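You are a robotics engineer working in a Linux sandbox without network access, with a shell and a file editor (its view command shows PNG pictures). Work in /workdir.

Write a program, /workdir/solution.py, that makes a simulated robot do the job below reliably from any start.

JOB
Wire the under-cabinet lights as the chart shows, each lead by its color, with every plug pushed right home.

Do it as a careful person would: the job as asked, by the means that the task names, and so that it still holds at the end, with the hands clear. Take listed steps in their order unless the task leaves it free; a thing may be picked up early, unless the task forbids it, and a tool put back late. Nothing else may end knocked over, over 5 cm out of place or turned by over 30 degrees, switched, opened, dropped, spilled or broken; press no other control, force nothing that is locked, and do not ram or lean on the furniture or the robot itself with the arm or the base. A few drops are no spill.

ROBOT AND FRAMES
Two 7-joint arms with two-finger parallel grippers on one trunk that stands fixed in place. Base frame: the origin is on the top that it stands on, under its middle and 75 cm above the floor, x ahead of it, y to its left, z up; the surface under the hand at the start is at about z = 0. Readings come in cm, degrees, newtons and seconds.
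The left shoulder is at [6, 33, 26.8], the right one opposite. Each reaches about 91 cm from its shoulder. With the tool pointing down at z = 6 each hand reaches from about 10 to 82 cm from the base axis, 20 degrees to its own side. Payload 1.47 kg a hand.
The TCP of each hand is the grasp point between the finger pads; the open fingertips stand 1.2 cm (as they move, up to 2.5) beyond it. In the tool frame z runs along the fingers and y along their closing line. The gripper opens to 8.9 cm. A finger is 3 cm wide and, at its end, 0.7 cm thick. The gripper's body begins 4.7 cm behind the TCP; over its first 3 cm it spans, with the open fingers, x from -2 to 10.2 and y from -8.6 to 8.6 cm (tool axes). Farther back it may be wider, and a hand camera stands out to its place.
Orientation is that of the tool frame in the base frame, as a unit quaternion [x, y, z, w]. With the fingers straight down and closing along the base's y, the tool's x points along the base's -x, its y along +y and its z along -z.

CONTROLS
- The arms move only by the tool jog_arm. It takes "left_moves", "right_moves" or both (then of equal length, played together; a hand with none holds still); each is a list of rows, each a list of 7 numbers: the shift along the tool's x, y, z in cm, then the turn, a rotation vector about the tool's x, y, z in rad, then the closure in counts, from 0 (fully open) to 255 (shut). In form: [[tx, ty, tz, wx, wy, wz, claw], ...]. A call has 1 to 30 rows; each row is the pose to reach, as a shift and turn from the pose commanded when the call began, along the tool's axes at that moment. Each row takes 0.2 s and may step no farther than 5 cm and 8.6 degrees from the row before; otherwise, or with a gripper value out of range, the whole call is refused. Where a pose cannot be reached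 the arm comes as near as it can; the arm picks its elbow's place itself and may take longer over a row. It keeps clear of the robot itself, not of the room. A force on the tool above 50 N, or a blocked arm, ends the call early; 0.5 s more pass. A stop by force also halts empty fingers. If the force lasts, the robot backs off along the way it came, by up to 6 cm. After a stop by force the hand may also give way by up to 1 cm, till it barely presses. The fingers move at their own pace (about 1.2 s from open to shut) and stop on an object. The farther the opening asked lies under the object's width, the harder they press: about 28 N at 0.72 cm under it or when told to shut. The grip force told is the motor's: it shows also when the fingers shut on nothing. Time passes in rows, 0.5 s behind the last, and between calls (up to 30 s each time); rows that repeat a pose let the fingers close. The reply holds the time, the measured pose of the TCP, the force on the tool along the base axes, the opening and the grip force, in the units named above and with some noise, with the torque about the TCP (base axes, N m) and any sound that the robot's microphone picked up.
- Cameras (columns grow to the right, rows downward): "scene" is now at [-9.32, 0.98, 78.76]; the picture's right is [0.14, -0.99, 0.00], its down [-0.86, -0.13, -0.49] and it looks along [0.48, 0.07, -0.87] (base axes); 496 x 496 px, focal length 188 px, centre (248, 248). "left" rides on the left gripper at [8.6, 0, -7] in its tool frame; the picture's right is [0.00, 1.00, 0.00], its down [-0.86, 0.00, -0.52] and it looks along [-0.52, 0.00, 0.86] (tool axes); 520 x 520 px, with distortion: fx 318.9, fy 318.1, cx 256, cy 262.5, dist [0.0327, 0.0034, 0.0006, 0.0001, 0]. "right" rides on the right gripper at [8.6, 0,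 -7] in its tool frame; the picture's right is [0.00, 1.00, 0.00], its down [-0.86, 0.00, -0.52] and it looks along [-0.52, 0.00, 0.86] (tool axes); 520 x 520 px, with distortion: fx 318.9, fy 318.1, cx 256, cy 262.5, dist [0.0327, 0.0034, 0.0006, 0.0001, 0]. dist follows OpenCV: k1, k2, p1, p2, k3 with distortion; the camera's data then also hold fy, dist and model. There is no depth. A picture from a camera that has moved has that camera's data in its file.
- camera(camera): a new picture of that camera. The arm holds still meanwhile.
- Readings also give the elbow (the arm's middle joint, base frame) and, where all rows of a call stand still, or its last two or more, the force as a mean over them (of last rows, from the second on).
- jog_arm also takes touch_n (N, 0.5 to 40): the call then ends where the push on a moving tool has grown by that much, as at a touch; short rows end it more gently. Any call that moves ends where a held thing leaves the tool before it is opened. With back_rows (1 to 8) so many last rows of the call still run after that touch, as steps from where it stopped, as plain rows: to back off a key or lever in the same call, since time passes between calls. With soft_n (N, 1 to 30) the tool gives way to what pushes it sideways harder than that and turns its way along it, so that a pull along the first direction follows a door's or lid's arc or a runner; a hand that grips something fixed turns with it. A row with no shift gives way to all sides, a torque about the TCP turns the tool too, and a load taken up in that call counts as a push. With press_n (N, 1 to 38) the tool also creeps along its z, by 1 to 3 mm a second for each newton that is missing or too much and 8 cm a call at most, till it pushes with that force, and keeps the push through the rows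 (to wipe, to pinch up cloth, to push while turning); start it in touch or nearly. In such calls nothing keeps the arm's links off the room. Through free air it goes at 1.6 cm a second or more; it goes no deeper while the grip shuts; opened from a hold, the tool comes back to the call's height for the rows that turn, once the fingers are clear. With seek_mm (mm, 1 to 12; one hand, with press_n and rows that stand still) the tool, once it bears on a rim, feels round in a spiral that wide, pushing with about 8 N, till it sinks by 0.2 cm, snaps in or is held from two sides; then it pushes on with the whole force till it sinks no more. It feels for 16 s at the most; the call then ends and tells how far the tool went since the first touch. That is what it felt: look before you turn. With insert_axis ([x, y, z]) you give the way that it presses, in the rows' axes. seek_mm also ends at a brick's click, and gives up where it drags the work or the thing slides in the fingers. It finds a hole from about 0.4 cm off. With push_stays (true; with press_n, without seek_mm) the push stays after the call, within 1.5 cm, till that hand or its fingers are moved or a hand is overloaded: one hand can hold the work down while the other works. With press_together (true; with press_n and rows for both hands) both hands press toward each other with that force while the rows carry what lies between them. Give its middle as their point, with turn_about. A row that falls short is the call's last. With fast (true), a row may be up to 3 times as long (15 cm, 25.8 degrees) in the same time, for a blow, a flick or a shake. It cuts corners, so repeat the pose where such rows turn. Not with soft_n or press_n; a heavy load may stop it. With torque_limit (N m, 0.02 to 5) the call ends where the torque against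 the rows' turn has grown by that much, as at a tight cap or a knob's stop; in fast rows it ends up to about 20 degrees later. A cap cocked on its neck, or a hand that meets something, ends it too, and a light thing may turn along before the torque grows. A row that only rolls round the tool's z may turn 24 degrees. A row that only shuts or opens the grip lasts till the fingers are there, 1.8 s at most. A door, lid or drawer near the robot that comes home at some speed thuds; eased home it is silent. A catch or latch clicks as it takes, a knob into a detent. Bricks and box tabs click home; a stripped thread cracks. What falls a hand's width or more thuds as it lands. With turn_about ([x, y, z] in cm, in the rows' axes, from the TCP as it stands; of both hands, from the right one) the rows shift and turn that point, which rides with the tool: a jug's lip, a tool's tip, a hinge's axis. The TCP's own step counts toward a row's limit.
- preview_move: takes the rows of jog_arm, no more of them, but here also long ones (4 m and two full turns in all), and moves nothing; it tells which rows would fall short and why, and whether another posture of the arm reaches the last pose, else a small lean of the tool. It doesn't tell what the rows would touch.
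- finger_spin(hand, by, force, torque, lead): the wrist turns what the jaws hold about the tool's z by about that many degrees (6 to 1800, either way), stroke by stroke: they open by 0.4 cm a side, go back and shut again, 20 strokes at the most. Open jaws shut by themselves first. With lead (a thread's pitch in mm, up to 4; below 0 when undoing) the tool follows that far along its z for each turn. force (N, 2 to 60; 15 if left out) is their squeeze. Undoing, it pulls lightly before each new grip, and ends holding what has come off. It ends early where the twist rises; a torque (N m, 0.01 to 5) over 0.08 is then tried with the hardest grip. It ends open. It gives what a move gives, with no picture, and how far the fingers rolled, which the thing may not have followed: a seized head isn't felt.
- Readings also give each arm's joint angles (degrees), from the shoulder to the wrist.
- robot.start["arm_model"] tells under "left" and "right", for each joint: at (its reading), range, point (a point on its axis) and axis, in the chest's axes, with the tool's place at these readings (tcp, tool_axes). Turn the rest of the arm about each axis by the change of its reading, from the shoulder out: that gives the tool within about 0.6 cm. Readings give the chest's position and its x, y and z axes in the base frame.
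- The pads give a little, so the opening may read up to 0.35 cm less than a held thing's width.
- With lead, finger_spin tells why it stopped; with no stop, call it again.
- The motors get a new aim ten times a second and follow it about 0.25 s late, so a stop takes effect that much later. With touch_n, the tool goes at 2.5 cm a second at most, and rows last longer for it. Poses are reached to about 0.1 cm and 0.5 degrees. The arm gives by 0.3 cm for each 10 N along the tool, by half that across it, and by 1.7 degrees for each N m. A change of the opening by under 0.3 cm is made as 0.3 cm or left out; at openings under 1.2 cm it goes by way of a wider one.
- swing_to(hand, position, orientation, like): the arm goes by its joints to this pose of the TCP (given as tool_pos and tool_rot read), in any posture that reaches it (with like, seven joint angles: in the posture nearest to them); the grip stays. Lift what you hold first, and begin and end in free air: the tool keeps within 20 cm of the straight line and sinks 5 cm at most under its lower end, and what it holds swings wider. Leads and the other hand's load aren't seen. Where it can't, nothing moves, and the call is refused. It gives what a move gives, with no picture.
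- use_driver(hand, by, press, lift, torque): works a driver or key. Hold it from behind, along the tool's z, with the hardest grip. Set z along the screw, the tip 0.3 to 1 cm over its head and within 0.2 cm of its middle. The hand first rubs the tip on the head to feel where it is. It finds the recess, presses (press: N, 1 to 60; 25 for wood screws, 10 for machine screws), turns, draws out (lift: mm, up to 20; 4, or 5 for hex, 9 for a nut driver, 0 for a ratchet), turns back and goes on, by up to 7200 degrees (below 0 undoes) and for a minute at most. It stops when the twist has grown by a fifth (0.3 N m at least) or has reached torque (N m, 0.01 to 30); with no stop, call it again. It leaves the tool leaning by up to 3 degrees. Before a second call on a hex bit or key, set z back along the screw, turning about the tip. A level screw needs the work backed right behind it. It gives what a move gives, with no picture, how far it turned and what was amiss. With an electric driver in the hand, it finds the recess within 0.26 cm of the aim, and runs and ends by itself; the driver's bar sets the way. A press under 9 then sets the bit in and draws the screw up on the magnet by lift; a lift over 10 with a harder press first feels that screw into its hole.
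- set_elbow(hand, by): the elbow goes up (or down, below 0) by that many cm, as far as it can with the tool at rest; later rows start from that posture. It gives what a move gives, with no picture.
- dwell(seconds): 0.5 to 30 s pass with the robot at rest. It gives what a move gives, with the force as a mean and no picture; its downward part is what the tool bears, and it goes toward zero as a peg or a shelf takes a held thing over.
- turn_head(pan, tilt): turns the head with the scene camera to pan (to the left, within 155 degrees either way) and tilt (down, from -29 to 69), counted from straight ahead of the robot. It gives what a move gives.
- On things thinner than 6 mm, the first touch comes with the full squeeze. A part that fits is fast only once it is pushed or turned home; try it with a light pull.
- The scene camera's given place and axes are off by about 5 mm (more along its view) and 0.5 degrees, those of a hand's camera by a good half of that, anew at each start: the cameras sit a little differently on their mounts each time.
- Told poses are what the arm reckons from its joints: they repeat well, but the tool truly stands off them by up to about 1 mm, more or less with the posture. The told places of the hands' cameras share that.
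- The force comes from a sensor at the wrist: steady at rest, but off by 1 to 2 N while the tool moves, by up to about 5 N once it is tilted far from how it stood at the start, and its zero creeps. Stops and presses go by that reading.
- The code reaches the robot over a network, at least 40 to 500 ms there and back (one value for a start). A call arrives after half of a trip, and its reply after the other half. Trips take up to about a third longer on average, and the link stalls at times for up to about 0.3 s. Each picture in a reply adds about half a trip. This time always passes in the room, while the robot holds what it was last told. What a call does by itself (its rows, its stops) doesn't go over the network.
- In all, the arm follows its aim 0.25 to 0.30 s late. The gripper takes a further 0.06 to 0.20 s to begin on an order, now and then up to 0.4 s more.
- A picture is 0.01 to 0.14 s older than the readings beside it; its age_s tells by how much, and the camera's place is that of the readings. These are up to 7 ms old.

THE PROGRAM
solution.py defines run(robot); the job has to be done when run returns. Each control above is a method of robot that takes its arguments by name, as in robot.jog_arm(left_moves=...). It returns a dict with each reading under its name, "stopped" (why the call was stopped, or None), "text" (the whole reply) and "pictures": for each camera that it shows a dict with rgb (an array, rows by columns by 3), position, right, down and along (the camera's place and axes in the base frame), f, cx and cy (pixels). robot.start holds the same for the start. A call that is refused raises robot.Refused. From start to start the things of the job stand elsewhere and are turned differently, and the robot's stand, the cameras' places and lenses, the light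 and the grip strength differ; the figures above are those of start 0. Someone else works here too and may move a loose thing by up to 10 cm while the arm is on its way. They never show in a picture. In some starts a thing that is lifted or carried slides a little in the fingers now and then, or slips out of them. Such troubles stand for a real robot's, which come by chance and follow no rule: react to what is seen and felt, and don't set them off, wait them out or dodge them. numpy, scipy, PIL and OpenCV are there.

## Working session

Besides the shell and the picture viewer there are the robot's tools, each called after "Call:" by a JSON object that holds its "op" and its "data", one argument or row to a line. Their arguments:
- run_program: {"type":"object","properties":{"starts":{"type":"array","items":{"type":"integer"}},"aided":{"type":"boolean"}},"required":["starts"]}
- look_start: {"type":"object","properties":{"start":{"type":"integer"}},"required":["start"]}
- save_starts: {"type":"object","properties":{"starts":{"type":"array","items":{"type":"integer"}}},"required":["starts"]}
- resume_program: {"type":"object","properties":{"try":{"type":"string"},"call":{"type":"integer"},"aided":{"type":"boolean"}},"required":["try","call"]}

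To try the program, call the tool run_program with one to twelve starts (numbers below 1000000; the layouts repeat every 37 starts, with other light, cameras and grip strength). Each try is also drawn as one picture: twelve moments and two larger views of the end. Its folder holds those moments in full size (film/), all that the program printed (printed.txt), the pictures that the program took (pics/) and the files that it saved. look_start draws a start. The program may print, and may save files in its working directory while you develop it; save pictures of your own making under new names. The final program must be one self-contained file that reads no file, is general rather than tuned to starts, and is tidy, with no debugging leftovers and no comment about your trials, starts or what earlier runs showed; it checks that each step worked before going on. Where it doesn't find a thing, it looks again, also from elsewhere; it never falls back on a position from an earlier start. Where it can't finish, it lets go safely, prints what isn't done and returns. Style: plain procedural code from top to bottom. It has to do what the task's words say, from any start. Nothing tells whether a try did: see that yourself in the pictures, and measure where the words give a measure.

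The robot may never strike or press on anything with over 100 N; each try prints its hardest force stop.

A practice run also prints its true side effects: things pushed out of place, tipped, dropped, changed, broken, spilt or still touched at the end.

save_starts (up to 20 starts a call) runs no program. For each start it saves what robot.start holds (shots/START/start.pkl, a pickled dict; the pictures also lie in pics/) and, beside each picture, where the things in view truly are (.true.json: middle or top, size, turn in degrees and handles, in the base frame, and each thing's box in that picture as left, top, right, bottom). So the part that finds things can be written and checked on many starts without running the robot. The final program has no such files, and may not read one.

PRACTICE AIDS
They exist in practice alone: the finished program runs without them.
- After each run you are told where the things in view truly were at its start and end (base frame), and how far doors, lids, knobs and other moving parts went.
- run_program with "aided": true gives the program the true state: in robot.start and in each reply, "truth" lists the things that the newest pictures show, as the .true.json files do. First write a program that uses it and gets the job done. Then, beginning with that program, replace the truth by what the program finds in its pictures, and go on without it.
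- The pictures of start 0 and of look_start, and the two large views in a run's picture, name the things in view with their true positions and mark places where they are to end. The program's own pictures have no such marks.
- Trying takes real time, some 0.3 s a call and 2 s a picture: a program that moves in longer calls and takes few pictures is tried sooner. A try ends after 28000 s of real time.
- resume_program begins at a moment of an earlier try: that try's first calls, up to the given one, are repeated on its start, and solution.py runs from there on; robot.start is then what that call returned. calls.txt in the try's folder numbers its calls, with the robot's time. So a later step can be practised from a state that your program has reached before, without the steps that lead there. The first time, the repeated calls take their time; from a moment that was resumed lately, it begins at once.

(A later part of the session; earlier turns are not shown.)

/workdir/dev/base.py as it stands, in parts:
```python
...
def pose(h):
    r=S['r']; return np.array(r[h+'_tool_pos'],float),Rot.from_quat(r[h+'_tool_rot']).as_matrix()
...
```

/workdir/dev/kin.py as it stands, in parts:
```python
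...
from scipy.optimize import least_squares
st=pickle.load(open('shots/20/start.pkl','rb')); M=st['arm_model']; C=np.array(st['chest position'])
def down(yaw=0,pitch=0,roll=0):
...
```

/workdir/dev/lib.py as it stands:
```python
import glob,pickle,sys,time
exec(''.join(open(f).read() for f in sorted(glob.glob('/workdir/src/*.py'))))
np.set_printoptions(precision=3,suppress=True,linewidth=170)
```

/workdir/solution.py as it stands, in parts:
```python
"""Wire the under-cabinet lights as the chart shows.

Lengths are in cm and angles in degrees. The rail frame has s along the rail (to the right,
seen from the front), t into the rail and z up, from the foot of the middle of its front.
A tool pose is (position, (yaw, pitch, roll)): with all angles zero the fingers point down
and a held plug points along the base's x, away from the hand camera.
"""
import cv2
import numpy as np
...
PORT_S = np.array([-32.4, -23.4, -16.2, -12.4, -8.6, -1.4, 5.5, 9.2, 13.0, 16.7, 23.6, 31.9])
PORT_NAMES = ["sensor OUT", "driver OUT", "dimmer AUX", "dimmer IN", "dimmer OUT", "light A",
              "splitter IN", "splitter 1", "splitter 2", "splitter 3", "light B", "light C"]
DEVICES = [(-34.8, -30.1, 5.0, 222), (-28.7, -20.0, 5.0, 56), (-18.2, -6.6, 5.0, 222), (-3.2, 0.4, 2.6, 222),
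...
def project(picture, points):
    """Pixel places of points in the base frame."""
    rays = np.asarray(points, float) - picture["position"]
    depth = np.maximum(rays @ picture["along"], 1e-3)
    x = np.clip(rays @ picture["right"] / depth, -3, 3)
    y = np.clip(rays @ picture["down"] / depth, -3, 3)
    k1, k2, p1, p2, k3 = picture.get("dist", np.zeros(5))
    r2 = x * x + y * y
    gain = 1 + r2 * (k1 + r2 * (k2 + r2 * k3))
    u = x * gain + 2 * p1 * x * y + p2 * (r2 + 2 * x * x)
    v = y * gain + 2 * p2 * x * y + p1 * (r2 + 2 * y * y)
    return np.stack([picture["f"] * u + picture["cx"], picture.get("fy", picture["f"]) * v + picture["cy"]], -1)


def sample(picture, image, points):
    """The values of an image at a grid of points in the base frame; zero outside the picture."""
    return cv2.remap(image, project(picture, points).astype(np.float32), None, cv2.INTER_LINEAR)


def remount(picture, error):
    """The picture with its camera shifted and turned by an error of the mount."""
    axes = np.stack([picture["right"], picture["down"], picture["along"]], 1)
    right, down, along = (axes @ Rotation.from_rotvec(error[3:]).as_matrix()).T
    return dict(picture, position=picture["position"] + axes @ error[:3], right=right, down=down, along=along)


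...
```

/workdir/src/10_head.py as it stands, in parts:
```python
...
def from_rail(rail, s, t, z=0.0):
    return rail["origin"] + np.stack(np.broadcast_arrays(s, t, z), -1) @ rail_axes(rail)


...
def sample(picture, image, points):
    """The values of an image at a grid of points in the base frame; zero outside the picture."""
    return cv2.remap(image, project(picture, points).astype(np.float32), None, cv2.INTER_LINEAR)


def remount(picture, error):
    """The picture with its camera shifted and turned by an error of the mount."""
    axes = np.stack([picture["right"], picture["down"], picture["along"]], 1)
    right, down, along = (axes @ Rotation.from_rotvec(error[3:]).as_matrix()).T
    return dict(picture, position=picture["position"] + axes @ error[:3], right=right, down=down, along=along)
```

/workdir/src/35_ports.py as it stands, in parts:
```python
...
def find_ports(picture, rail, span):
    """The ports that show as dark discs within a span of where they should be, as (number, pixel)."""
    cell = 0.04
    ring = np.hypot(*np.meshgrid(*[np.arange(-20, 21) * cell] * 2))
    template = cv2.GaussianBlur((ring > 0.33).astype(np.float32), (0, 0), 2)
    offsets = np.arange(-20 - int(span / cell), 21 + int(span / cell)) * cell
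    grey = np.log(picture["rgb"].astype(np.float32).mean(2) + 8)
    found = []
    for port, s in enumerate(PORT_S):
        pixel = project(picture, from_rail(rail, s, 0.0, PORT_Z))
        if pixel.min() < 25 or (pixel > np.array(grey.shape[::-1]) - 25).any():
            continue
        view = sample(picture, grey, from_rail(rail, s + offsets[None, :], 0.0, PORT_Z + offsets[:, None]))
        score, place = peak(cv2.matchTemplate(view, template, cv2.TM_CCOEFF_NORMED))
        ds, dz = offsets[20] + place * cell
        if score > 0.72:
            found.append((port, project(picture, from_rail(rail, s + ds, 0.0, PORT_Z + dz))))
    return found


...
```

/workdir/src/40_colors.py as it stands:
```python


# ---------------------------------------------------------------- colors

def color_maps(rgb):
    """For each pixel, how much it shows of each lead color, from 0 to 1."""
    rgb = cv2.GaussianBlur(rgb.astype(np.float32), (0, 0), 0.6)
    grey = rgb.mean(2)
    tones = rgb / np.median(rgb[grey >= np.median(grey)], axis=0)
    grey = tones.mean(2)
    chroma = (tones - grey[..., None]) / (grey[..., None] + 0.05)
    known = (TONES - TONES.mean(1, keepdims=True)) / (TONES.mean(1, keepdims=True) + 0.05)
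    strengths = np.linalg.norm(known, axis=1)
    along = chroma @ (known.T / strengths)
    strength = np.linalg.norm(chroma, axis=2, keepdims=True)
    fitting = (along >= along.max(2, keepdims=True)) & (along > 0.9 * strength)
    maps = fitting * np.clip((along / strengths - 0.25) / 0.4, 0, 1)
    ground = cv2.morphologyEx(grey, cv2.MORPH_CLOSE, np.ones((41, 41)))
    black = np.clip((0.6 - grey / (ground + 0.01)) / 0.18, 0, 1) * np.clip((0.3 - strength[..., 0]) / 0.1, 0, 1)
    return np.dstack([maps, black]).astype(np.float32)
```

View /workdir/dev/m1.png

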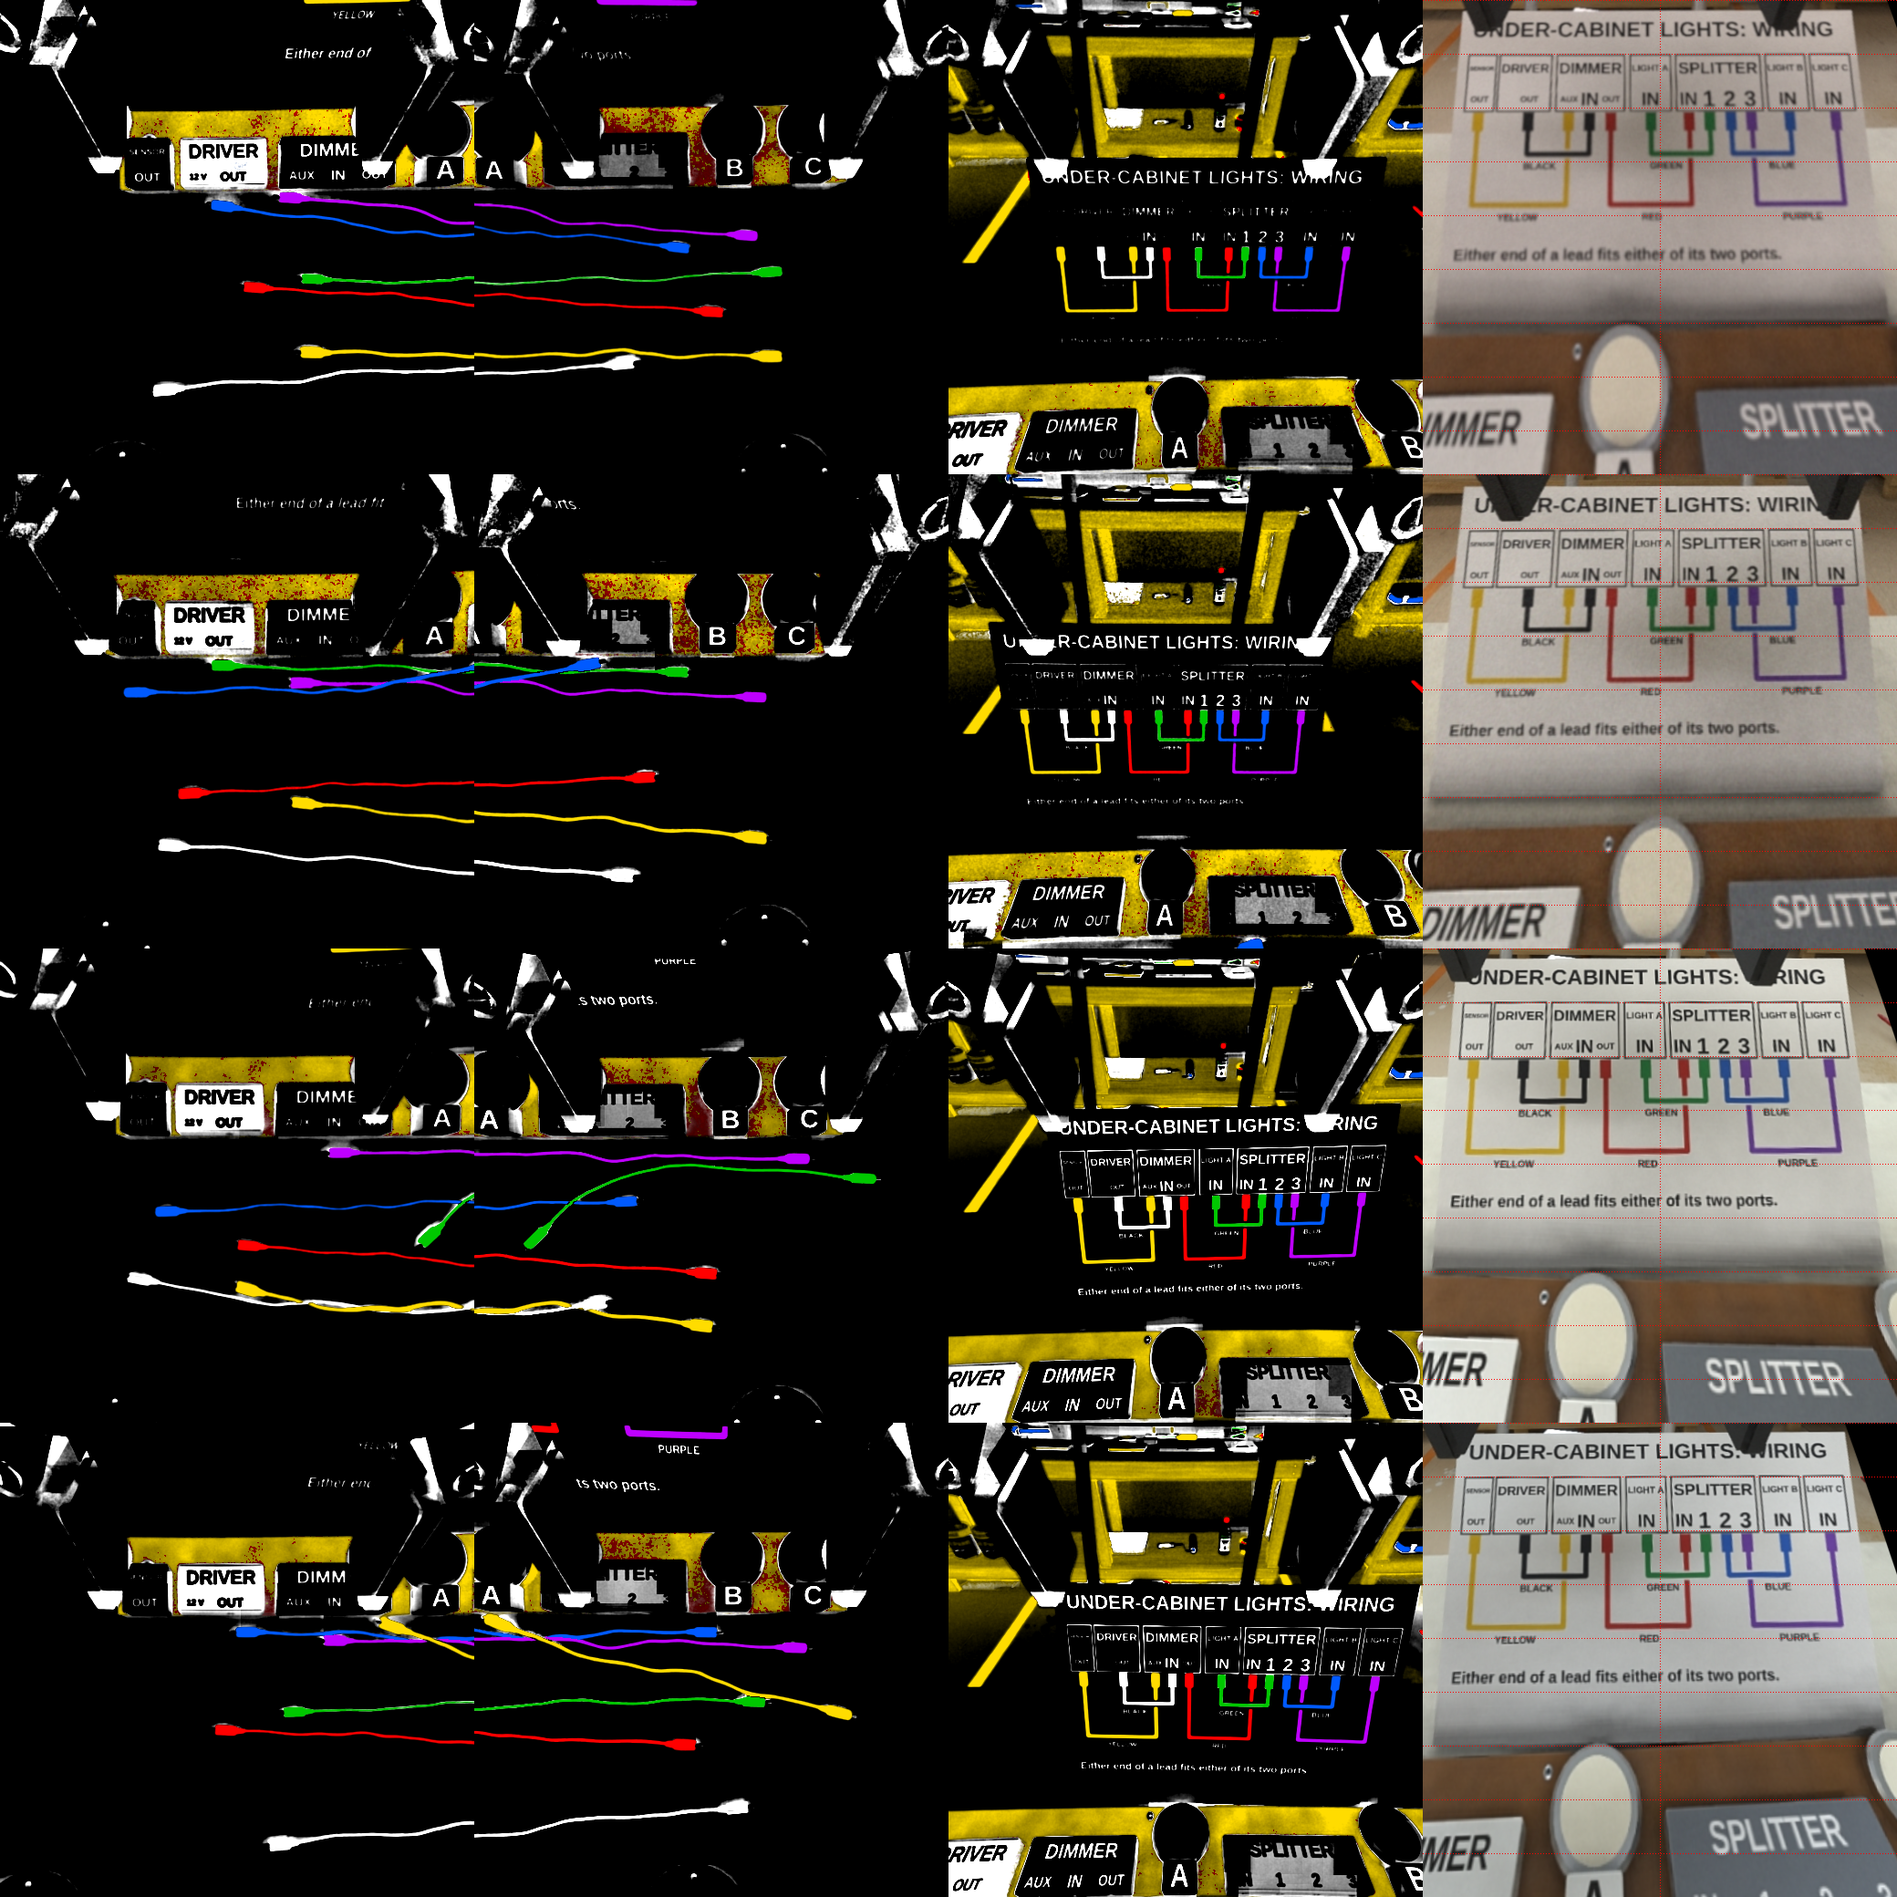

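```bash
cd /workdir && cat > dev/t_ch.py <<'E'
exec(open('dev/lib.py').read())
ims=[]
for s in (25,13):
    D=pickle.load(open(f'runs/008_start{s}/data.pkl','rb')); r,m=D['fit']
    for tag,h,p,T,_ in D['pics']:
        if tag=='chart':
          for lean in (27,31,35):
            ch=[t for t in T if 'chart' in t['name']]
            q=remount(p,m[h]); c=np.array(ch[0]['centre']); 
            a,b=np.meshgrid(np.arange(-25,25,1/12),np.arange(30,-5,-1/12))
            f={'origin':np.array([c[0],c[1],0]),'yaw':ch[0]['yaw']+90}
            im=sample(q,q['rgb'],from_rail(f,a,-9.65+b*np.tan(np.radians(lean)),b))
            for k in range(0,420,60): im[k,::3]=(255,0,0)
            for k in (48,300,552): im[::3,k]=(255,0,0)
            ims.append(im)
cv2.imwrite('dev/m1.png',np.vstack([np.hstack(ims[i:i+3]) for i in range(0,len(ims),3)])[...,::-1])
E
python dev/t_ch.py
```

```text
(no output)
```

View /workdir/dev/m1.png

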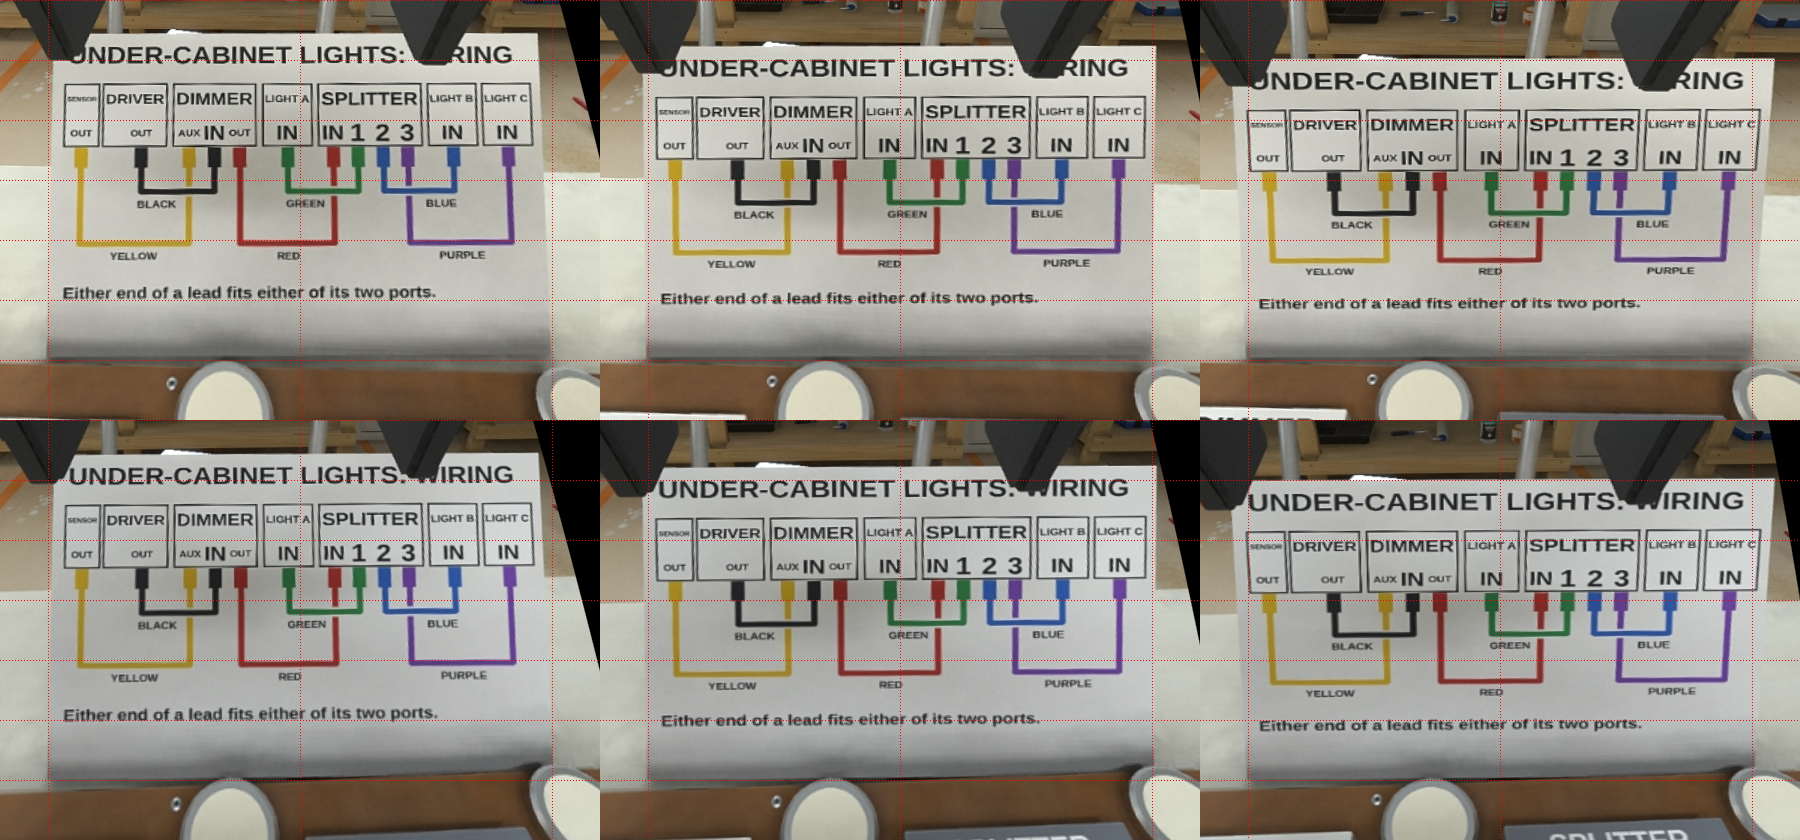

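```bash
cd /workdir && cat > src/10_head.py <<'E'
"""Wire the under-cabinet lights as the chart shows.

Lengths are in cm and angles in degrees. The rail frame has s along the rail (to the right,
seen from the front), t into the rail and z up, from the foot of the middle of its front.
A tool pose is (position, (yaw, pitch, roll)): with all angles zero the fingers point down,
close along the base's y, and the hand camera stands on the side of the base's +x.
A plug is held pointing along the yaw, so its tip is under the camera.
"""
import cv2
import numpy as np
from scipy.optimize import least_squares, minimize
from scipy.spatial.transform import Rotation

# The rail: its ports from left to right, and its devices (from s, to s, depth, grey level).
PORT_S = np.array([-32.4, -23.4, -16.2, -12.4, -8.6, -1.4, 5.5, 9.2, 13.0, 16.7, 23.6, 31.9])
PORT_NAMES = ["sensor OUT", "driver OUT", "dimmer AUX", "dimmer IN", "dimmer OUT", "light A",
              "splitter IN", "splitter 1", "splitter 2", "splitter 3", "light B", "light C"]
DEVICES = [(-34.8, -30.1, 5.0, 222), (-28.7, -20.0, 5.0, 56), (-18.2, -6.6, 5.0, 222), (-3.2, 0.4, 2.6, 222),
           (3.7, 18.6, 5.0, 113), (21.8, 25.4, 2.6, 222), (30.1, 33.7, 2.6, 222)]
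RAIL_HALF, RAIL_DEPTH, BOARD_TOP, DEVICE_TOP, PORT_Z = 36.5, 9.0, 3.0, 5.4, 4.2

# The leads: their colors, how these show against white, and a plug's measures from its middle.
COLORS = ["red", "yellow", "green", "blue", "purple", "black"]
TONES = np.array([[0.89, 0.35, 0.36], [1.09, 0.94, 0.32], [0.31, 0.67, 0.44], [0.30, 0.49, 0.96], [0.56, 0.38, 0.85]])
PLUG_RADIUS, PLUG_HALF, PLUG_SHOULDER, PLUG_BACK, CORD_LENGTH = 0.6, 2.3, 1.35, -1.25, 38.0

# The hands: openings, heights of the TCP, and how far behind its middle a plug is gripped.
SIDE = {"left": 1, "right": -1}
OPEN, WIDE, NARROW, SHUT = 8.9, 5.8, 2.3, 0.0
ON_TABLE, OVER_CORDS, HOVER, HIGH = 2.62, 2.95, 10.5, 30.0
GRIP_BACK = 0.45
UP = np.array([0.0, 0.0, 1.0])


# ---------------------------------------------------------------- geometry

def heading(yaw):
    return np.stack([np.cos(np.radians(yaw)), np.sin(np.radians(yaw)), np.zeros(np.shape(yaw))], -1)


def bearing(vector):
    return np.degrees(np.arctan2(vector[..., 1], vector[..., 0]))


def span(vector):
    """The level length of a vector."""
    return np.hypot(vector[..., 0], vector[..., 1])


def wrap(angle):
    return (angle + 180.0) % 360.0 - 180.0


def at_height(position, z):
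    return np.array([position[0], position[1], z])


def patch(position, yaw, ahead, aside, cell=0.1):
    """A level grid of points around a position, over (from, to) along the yaw and across it."""
    u, v = np.meshgrid(*[np.linspace(a, b, round((b - a) / cell) + 1) for a, b in (ahead, aside)])
    return position + u[..., None] * heading(yaw) + v[..., None] * heading(yaw + 90)


def tool_axes(angles):
    yaw, pitch, roll = angles
    return Rotation.from_euler("ZYX", [yaw, -pitch, roll], degrees=True).as_matrix() @ np.diag([1.0, -1.0, -1.0])


def rail_axes(rail):
    return np.array([heading(rail["yaw"] - 90), heading(rail["yaw"]), UP])


def from_rail(rail, s, t, z=0.0):
    return rail["origin"] + np.stack(np.broadcast_arrays(s, t, z), -1) @ rail_axes(rail)


def to_rail(rail, points):
    return np.moveaxis((points - rail["origin"]) @ rail_axes(rail).T, -1, 0)


def project(picture, points):
    """Pixel places of points in the base frame."""
    rays = np.asarray(points, float) - picture["position"]
    depth = np.maximum(rays @ picture["along"], 1e-3)
    x = np.clip(rays @ picture["right"] / depth, -3, 3)
    y = np.clip(rays @ picture["down"] / depth, -3, 3)
    k1, k2, p1, p2, k3 = picture.get("dist", np.zeros(5))
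    r2 = x * x + y * y
    gain = 1 + r2 * (k1 + r2 * (k2 + r2 * k3))
    u = x * gain + 2 * p1 * x * y + p2 * (r2 + 2 * x * x)
    v = y * gain + 2 * p2 * x * y + p1 * (r2 + 2 * y * y)
    return np.stack([picture["f"] * u + picture["cx"], picture.get("fy", picture["f"]) * v + picture["cy"]], -1)


def sample(picture, image, points):
    """The values of an image at a grid of points in the base frame; zero outside the picture."""
    return cv2.remap(image, project(picture, points).astype(np.float32), None, cv2.INTER_LINEAR)


def remount(picture, error):
    """The picture with its camera shifted and turned by an error of the mount."""
    axes = np.stack([picture["right"], picture["down"], picture["along"]], 1)
    right, down, along = (axes @ Rotation.from_rotvec(error[3:]).as_matrix()).T
    return dict(picture, position=picture["position"] + axes @ error[:3], right=right, down=down, along=along)
E
cat > src/20_motion.py <<'E'


# ---------------------------------------------------------------- moving

def shoulder(hand):
    return np.array([6.0, 33.0 * SIDE[hand], 0.0])


def wrist_turn(hand, position, yaw):
    """About how far the last joint stands from the middle of its range in such a pose."""
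    return wrap(yaw - bearing(position - shoulder(hand)))


def measured(job, hand):
    """The tool's pose as it reads, with the yaw counted round as the last joint is."""
    reading = job["reading"]
    position = np.array(reading[hand + "_tool_pos"], float)
    axes = Rotation.from_quat(reading[hand + "_tool_rot"]).as_matrix() @ np.diag([1.0, -1.0, -1.0])
    yaw, pitch, roll = Rotation.from_matrix(axes).as_euler("ZYX", degrees=True)
    rough = bearing(position - shoulder(hand)) + SIDE[hand] * reading[hand + "_joint angles"][6]
    return position, np.array([rough + wrap(yaw - rough), -pitch, roll])


def row(start, pose, opening):
    axes = tool_axes(start[1])
    turn = Rotation.from_matrix(axes.T @ tool_axes(pose[1])).as_rotvec()
    claw = {OPEN: 0, SHUT: 255}.get(opening, 250 - 27.9 * opening)
    return [float(x) for x in (*(axes.T @ (pose[0] - start[0])), *turn, claw)]


def between(hand, start, goal, share):
    """A pose on the straight way, bent round the shoulder where it would pass close under it."""
    position = start[0] + share * (goal[0] - start[0])
    outward = (position - shoulder(hand)) * [1, 1, 0]
    least = min(span(start[0] - shoulder(hand)), span(goal[0] - shoulder(hand)), 32.0)
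    return position + outward * max(least / span(outward) - 1, 0), start[1] + share * (goal[1] - start[1])


def jog(job, goals, step=3.8, hold=0, **options):
    """Take one hand or both to their poses. Tells whether they got there unhindered."""
    starts = {hand: job["aim"][hand] for hand in goals}
    goals = {hand: (np.array(position, float), np.array([yaw, pitch, roll], float))
             for hand, (position, (yaw, pitch, roll)) in goals.items()}
    for hand, (position, angles) in goals.items():
        angles[0] = bearing(position - shoulder(hand)) + wrist_turn(hand, position, angles[0])
    count = max(max(np.linalg.norm(goals[h][0] - starts[h][0]) / step,
                    np.abs(goals[h][1] - starts[h][1]).sum() / 8.3, 1) for h in goals)
    shares = np.linspace(0, 1, int(np.ceil(count)) + 1)[1:]
    for part in np.array_split(shares, int(np.ceil(len(shares) / 20))):
        part = [*part, *[1.0] * (hold if part[-1] == 1 else 0)]
        ways = {hand: [between(hand, starts[hand], goals[hand], share) for share in part] for hand in goals}
        moves = {hand + "_moves": [row(job["aim"][hand], pose, job["opening"][hand]) for pose in way]
                 for hand, way in ways.items()}
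        job["reading"] = job["robot"].jog_arm(**moves, **options)
        arrived = not job["reading"]["stopped"]
        for hand, way in ways.items():
            position, angles = measured(job, hand)
            arrived &= np.linalg.norm(position - way[-1][0]) < 1.5 and np.abs(wrap(angles - way[-1][1])).max() < 4
        for hand, way in ways.items():
            job["aim"][hand] = way[-1] if arrived and "press_n" not in options else measured(job, hand)
        if not arrived:
            return False
    return True


def move(job, hand, position, angles=None, **options):
    return jog(job, {hand: (position, job["aim"][hand][1] if angles is None else angles)}, **options)


def rise(job, hand, z, **options):
    """Go straight up to a height, unless the tool is higher already."""
    position = job["aim"][hand][0]
    return position[2] >= z or move(job, hand, at_height(position, z), **options)


def jaws(job, hand, opening):
    """Open or shut the jaws where they are. Tells the width between them."""
    job["opening"][hand] = opening
    move(job, hand, job["aim"][hand][0], hold=2)
    return job["reading"][hand + "_grip_width"]


def park(job, hand):
    """Take a hand out to its own side, so that the other has the table to itself."""
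    return move(job, hand, at_height(shoulder(hand) + 38 * heading(45 * SIDE[hand]), HIGH), (20 * SIDE[hand], 0, 0))


def other(hand):
    return "right" if hand == "left" else "left"


def look(job, hand):
    return remount(job["robot"].camera(camera=hand)["pictures"][hand], job["mount"][hand])


def viewing_pose(target, angles, distance, below):
    """The pose in which the hand camera has the target at that distance, so far below its axis."""
    axes = tool_axes(angles)
    slope = np.radians(31.15 - below)
    sight = axes @ [-np.sin(slope), 0.0, np.cos(slope)]
    return target - distance * sight - axes @ [8.6, 0.0, -7.0], np.array(angles, float)
E
python - <<'E'
s=open('/workdir/src/30_rail.py').read().replace('span','scope'); open('/workdir/src/30_rail.py','w').write(s)
s=open('/workdir/src/35_ports.py').read().replace('within a span of','within some scope of').replace('span','scope'); open('/workdir/src/35_ports.py','w').write('\n\n'+s)
E
cat >> src/40_colors.py <<'E'


def read_chart(picture, rail):
    """The color that the chart draws at each port, or None where that is not plain to see.

    The card leans behind the rail, with a row of colored stubs that are spaced like the ports.
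    """
    maps = cv2.GaussianBlur(color_maps(picture["rgb"]), (0, 0), 1)
    along = 0.57 * np.r_[PORT_S, (PORT_S[1:] + PORT_S[:-1]) / 2]
    s, t = [grid.reshape(-1, 1) for grid in np.meshgrid(np.arange(-14, 14, 0.15), np.arange(16, 30, 0.25))]
    best, stubs = 0.0, None
    for turn in np.radians(np.arange(-15, 15.1, 1.5)):
        shown = sample(picture, maps, from_rail(rail, s + along * np.cos(turn), t + along * np.sin(turn), 16.1))
        scores = shown[:, :12].max(2).sum(1) - shown[:, 12:].max(2).sum(1)
        if scores.max() > best:
            best, stubs = scores.max(), shown[scores.argmax(), :12]
    if best < 9 or stubs.max(1).min() < 0.5 or (np.bincount(stubs.argmax(1), minlength=6) != 2).any():
        return None
    return [int(color) for color in stubs.argmax(1)]
E
cat > src/50_table.py <<'E'


# ---------------------------------------------------------------- the leads on the table

def in_rail(rail, points, margin):
    s, t, _ = to_rail(rail, points)
    return (np.abs(s) < RAIL_HALF + margin) & (t > -margin) & (t < RAIL_DEPTH + margin)


def in_seated_plugs(job, points, margin):
    """Whether points lie under or over a plug that sticks in the rail."""
    s, t, _ = to_rail(job["rail"], points)
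    inside = np.zeros(s.shape, bool)
    for port in job["filled"]:
        inside |= np.abs(s - PORT_S[port]) < PLUG_RADIUS + margin
    return inside & (t < 0) & (t > -PLUG_HALF - PLUG_SHOULDER - margin)


def in_sight(job, picture, points):
    """Whether a hand's picture shows points on the table, clear of the fingers, the rail and the robot."""
    pixels, rays = project(picture, points), picture["position"] - points
    seen = (pixels > 2).all(-1) & (pixels < np.array(picture["rgb"].shape[1::-1]) - 3).all(-1)
    seen &= rays @ picture["down"] > 0.1 * (rays @ picture["along"])
    for hand in SIDE:
        seen &= span(points - shoulder(hand)) > 8.5
    for z in (PLUG_RADIUS, BOARD_TOP, DEVICE_TOP):
        seen &= ~in_rail(job["rail"], points + rays * (z - points[..., 2:]) / rays[..., 2:], 0.1)
    return seen & ~in_seated_plugs(job, points + rays * (PORT_Z - points[..., 2:]) / rays[..., 2:], 0.25)


def map_table(job, pictures, lengthwise, crosswise, cell):
    """The colors on the table over (from, to) in s and in t, each spot from the nearest camera that sees it."""
    points = from_rail(job["rail"], *np.meshgrid(np.arange(*lengthwise, cell), np.arange(*crosswise, cell)), PLUG_RADIUS)
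    maps = np.zeros(points.shape[:2] + (len(COLORS),), np.float32)
    nearest = np.full(points.shape[:2], np.inf)
    for picture in pictures:
        distance = span(points - picture["position"])
        better = in_sight(job, picture, points) & (distance < nearest)
        maps[better] = sample(picture, color_maps(picture["rgb"]), points)[better]
        nearest[better] = distance[better]
    return {"rail": job["rail"], "corner": (lengthwise[0], crosswise[0]), "cell": cell, "points": points,
            "maps": np.ascontiguousarray(np.moveaxis(maps, 2, 0))}


def lookup(table, image, points):
    """The values of a map of the table at a grid of points."""
    s, t, _ = to_rail(table["rail"], points)
    places = (np.stack([s, t], -1) - table["corner"]) / table["cell"]
    return cv2.remap(image, places.astype(np.float32), None, cv2.INTER_LINEAR)


def plug_outline():
    """A plug's colored parts from above, on the grid that plug_likeness takes."""
    u, v, _ = np.moveaxis(patch(np.zeros(3), 0.0, (-3.0, 2.3), (-1.1, 1.1)), -1, 0)
    radius = np.interp(u, [-3.0, -PLUG_HALF, PLUG_BACK - 0.05, PLUG_BACK + 0.05, PLUG_SHOULDER - 0.05, PLUG_SHOULDER + 0.05],
                       [0.2, 0.28, 0.45, PLUG_RADIUS, PLUG_RADIUS, -0.1])
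    return np.clip((radius - np.abs(v)) / 0.1 + 0.5, 0, 1)


def plug_likeness(table, color, outline, x, y, yaw):
    shown = lookup(table, table["maps"][color], patch(np.array([x, y, PLUG_RADIUS]), yaw, (-3.0, 2.3), (-1.1, 1.1)))
    return 2 * (shown * outline).sum() / (shown.sum() + outline.sum())


def find_plugs(table, color):
    """The plugs of a color that lie on the table, the plainest first."""
    outline, plugs = plug_outline(), []
    thick = cv2.GaussianBlur(table["maps"][color], (0, 0), 0.5 / table["cell"])
    for _ in range(6):
        if thick.max() < 0.55:
            break
        middle = table["points"][np.unravel_index(thick.argmax(), thick.shape)]
        thick[span(table["points"] - middle) < 1.6] = 0
        yaw = max(range(0, 360, 12), key=lambda yaw: plug_likeness(table, color, outline, *middle[:2], yaw))
        fits = [minimize(lambda x: -plug_likeness(table, color, outline, *x), first, method="Nelder-Mead",
                         options={"initial_simplex": first + np.eye(4, 3) * [0.3, 0.3, 8], "xatol": 0.03, "fatol": 0.001})
                for first in (np.r_[middle[:2], yaw], np.r_[middle[:2], yaw + 180])]
        fit = min(fits, key=lambda fit: fit.fun)
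        if -fit.fun > 0.72:
            plugs.append({"color": color, "position": at_height(fit.x, PLUG_RADIUS), "yaw": wrap(fit.x[2]), "score": -fit.fun})
    plugs.sort(key=lambda plug: -plug["score"])
    return [plug for i, plug in enumerate(plugs) if all(span(plug["position"] - p["position"]) > 1.1 for p in plugs[:i])]


def foreign(table, color, points):
    """The area of the other colors at a grid of points 0.1 cm apart."""
    return 0.01 * sum(lookup(table, image, points).sum() for k, image in enumerate(table["maps"]) if k != color)


def trace_cord(table, plug):
    """Points of a plug's cord, 1 cm apart from its neck on, each with the cord's direction there."""
    point, yaw = plug["position"] - PLUG_HALF * heading(plug["yaw"]), plug["yaw"] + 180
    turns, trace = np.arange(-36, 37, 3), []
    for _ in range(22):
        rays = point + np.arange(0.3, 2.2, 0.1)[None, :, None] * heading(yaw + turns)[:, None, :]
        scores = lookup(table, table["maps"][plug["color"]], rays).mean(1) - 0.002 * np.abs(turns)
        if scores.max() < 0.2:
            break
        yaw += turns[scores.argmax()]
        point = point + heading(yaw)
        trace.append((point, yaw))
    return trace
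E
cat > dev/t_plug.py <<'E'
exec(open('dev/lib.py').read())
for s in (3,16,25,8,9,13):
    D=pickle.load(open(f'runs/008_start{s}/data.pkl','rb')); r,m=D['fit']; job={'rail':r,'filled':set()}
    t0=time.time(); print(s,[read_chart(remount(p,m[h]),r) for tag,h,p,T,_ in D['pics'] if tag=='chart'],time.time()-t0)
    P=[remount(p,m[h]) for tag,h,p,T,_ in D['pics'] if tag=='survey']; T=[t for x in D['pics'][:2] for t in x[3] if 'plug' in t['name']]
    t0=time.time(); tb=map_table(job,P,(-55,55),(-40,5),.1); t1=time.time()
    for c in range(6):
        out=[]
        for pl in find_plugs(tb,c):
            tt=[t for t in T if COLORS[c] in t['name'] and span(np.array(t['centre'])-pl['position'])<2]
            e=(np.array([heading(pl['yaw']),heading(pl['yaw']+90)])@(pl['position']-tt[0]['centre']),wrap(pl['yaw']-tt[0]['yaw']-90)) if tt else None
            out.append(f"{pl['score']:.2f} "+(f"({e[0][0]:+.2f} {e[0][1]:+.2f} {e[1]:+.0f})" if e else f"@{pl['position'][:2].round(0)}")+f" x{foreign(tb,c,patch(pl['position'],pl['yaw'],(-2,1.1),(-.3,.3))):.2f} n{len(trace_cord(tb,pl))}")
        print('  ',COLORS[c],out)
    print(t1-t0,time.time()-t1)
E
python dev/t_plug.py
```

```text
3 [[1, 5, 1, 5, 0, 2, 0, 2, 3, 4, 3, 4]] 0.5409579277038574
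   red ['0.92 (-0.13 -0.21 +1) x0.00 n22', '0.91 (+0.06 +0.04 -0) x0.00 n22']
   yellow ['0.90 (-0.09 -0.19 +0) x0.00 n22', '0.90 (+0.17 +0.06 -1) x0.00 n22']
   green ['0.91 (-0.09 -0.17 -0) x0.02 n22', '0.90 (+0.13 -0.02 -0) x0.02 n22']
   blue ['0.91 (+0.08 -0.03 +1) x0.00 n22', '0.79 (-0.04 -0.04 +3) x0.00 n22']
   purple ['0.91 @[ 37. -29.] x0.00 n22']
   black ['0.87 (-0.02 -0.28 +1) x0.00 n22', '0.82 (-0.02 +0.14 -1) x0.00 n22']
0.3793823719024658 0.4745032787322998
16 [[1, 5, 1, 5, 0, 2, 0, 2, 3, 4, 3, 4]] 0.5079481601715088
   red ['0.92 (+0.31 -0.06 +1) x0.00 n22', '0.91 (-0.26 +0.06 +0) x0.00 n22']
   yellow ['0.91 (+0.33 -0.16 +1) x0.00 n22', '0.89 (-0.16 +0.09 -1) x0.00 n22']
   green []
   blue ['0.91 (+0.53 -0.04 +1) x0.00 n22']
   purple ['0.92 (-0.21 +0.06 +0) x0.00 n22', '0.90 (+0.35 +0.09 +3) x0.00 n7']
   black ['0.89 (+0.33 -0.05 +1) x0.00 n22', '0.82 (-0.24 +0.05 -0) x0.00 n22']
0.3563828468322754 0.42714643478393555
25 [[1, 5, 1, 5, 0, 2, 0, 2, 3, 4, 3, 4]] 0.4760432243347168
   red ['0.92 (-0.09 +0.00 -1) x0.00 n22', '0.90 (-0.04 +0.07 +1) x0.00 n22']
   yellow ['0.90 (-0.18 +0.01 -1) x0.00 n22', '0.89 (+0.01 +0.13 +2) x0.00 n22']
   green ['0.91 (+0.08 +0.09 -1) x0.00 n22', '0.91 (+0.07 -0.19 -1) x0.01 n22']
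   blue ['0.92 (+0.24 +0.02 -0) x0.00 n22', '0.91 (-0.17 +0.03 +0) x0.00 n22']
   purple ['0.93 @[ 40. -36.] x0.00 n22']
   black ['0.91 (+0.13 +0.08 +0) x0.00 n22', '0.82 (-0.07 +0.11 +2) x0.01 n11']
0.3443009853363037 0.5784060955047607
8 [[1, 5, 1, 5, 0, 2, 0, 2, 3, 4, 3, 4]] 0.47807908058166504
   red ['0.92 (-0.02 -0.14 -0) x0.00 n22', '0.80 (-0.02 -0.04 -3) x0.00 n22']
   yellow ['0.89 (-0.07 -0.23 +0) x0.00 n22', '0.89 (+0.15 +0.11 -0) x0.00 n22']
   green ['0.91 (-0.14 -0.15 +0) x0.02 n12']
   blue ['0.92 (+0.02 +0.16 -0) x0.00 n22', '0.92 (+0.09 -0.13 -1) x0.00 n22']
   purple ['0.92 @[ 35. -46.] x0.00 n22']
   black ['0.86 (-0.05 -0.18 +1) x0.00 n22', '0.84 (+0.12 +0.20 -1) x0.00 n22']
0.3471670150756836 0.4905431270599365
9 [[1, 5, 1, 5, 0, 2, 0, 2, 3, 4, 3, 4]] 0.49588871002197266
   red ['0.92 (-0.30 +0.06 -0) x0.00 n22', '0.90 (+0.12 -0.20 -3) x0.00 n22']
   yellow ['0.90 (+0.31 -0.26 -1) x0.00 n22', '0.86 (-0.35 +0.28 +2) x0.00 n22']
   green ['0.91 (+0.13 -0.14 -0) x0.02 n22', '0.91 (-0.33 +0.06 +1) x0.02 n22']
   blue ['0.92 (-0.26 +0.07 -0) x0.00 n22']
   purple []
   black ['0.88 (-0.23 +0.10 +1) x0.00 n22', '0.81 (+0.04 -0.12 -0) x0.00 n22']
0.3540365695953369 0.47197937965393066
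13 [[1, 5, 1, 5, 0, 2, 0, 2, 3, 4, 3, 4]] 0.4896423816680908
   red ['0.91 (-0.03 -0.04 +1) x0.00 n22', '0.91 (-0.06 +0.10 -1) x0.00 n22']
   yellow ['0.91 (+0.11 +0.12 -1) x0.00 n22']
   green ['0.91 (-0.02 +0.07 -1) x0.02 n22', '0.90 (+0.04 -0.06 -0) x0.01 n22']
   blue ['0.92 (+0.08 +0.04 +0) x0.00 n17', '0.92 (-0.05 +0.03 +0) x0.00 n17']
   purple ['0.92 (+0.14 +0.07 +0) x0.00 n22', '0.91 (+0.06 -0.05 -1) x0.00 n22']
   black ['0.85 (-0.02 +0.09 +0) x0.00 n22', '0.81 (-0.05 -0.24 +1) x0.00 n22']
0.34450697898864746 0.5164628028869629
```

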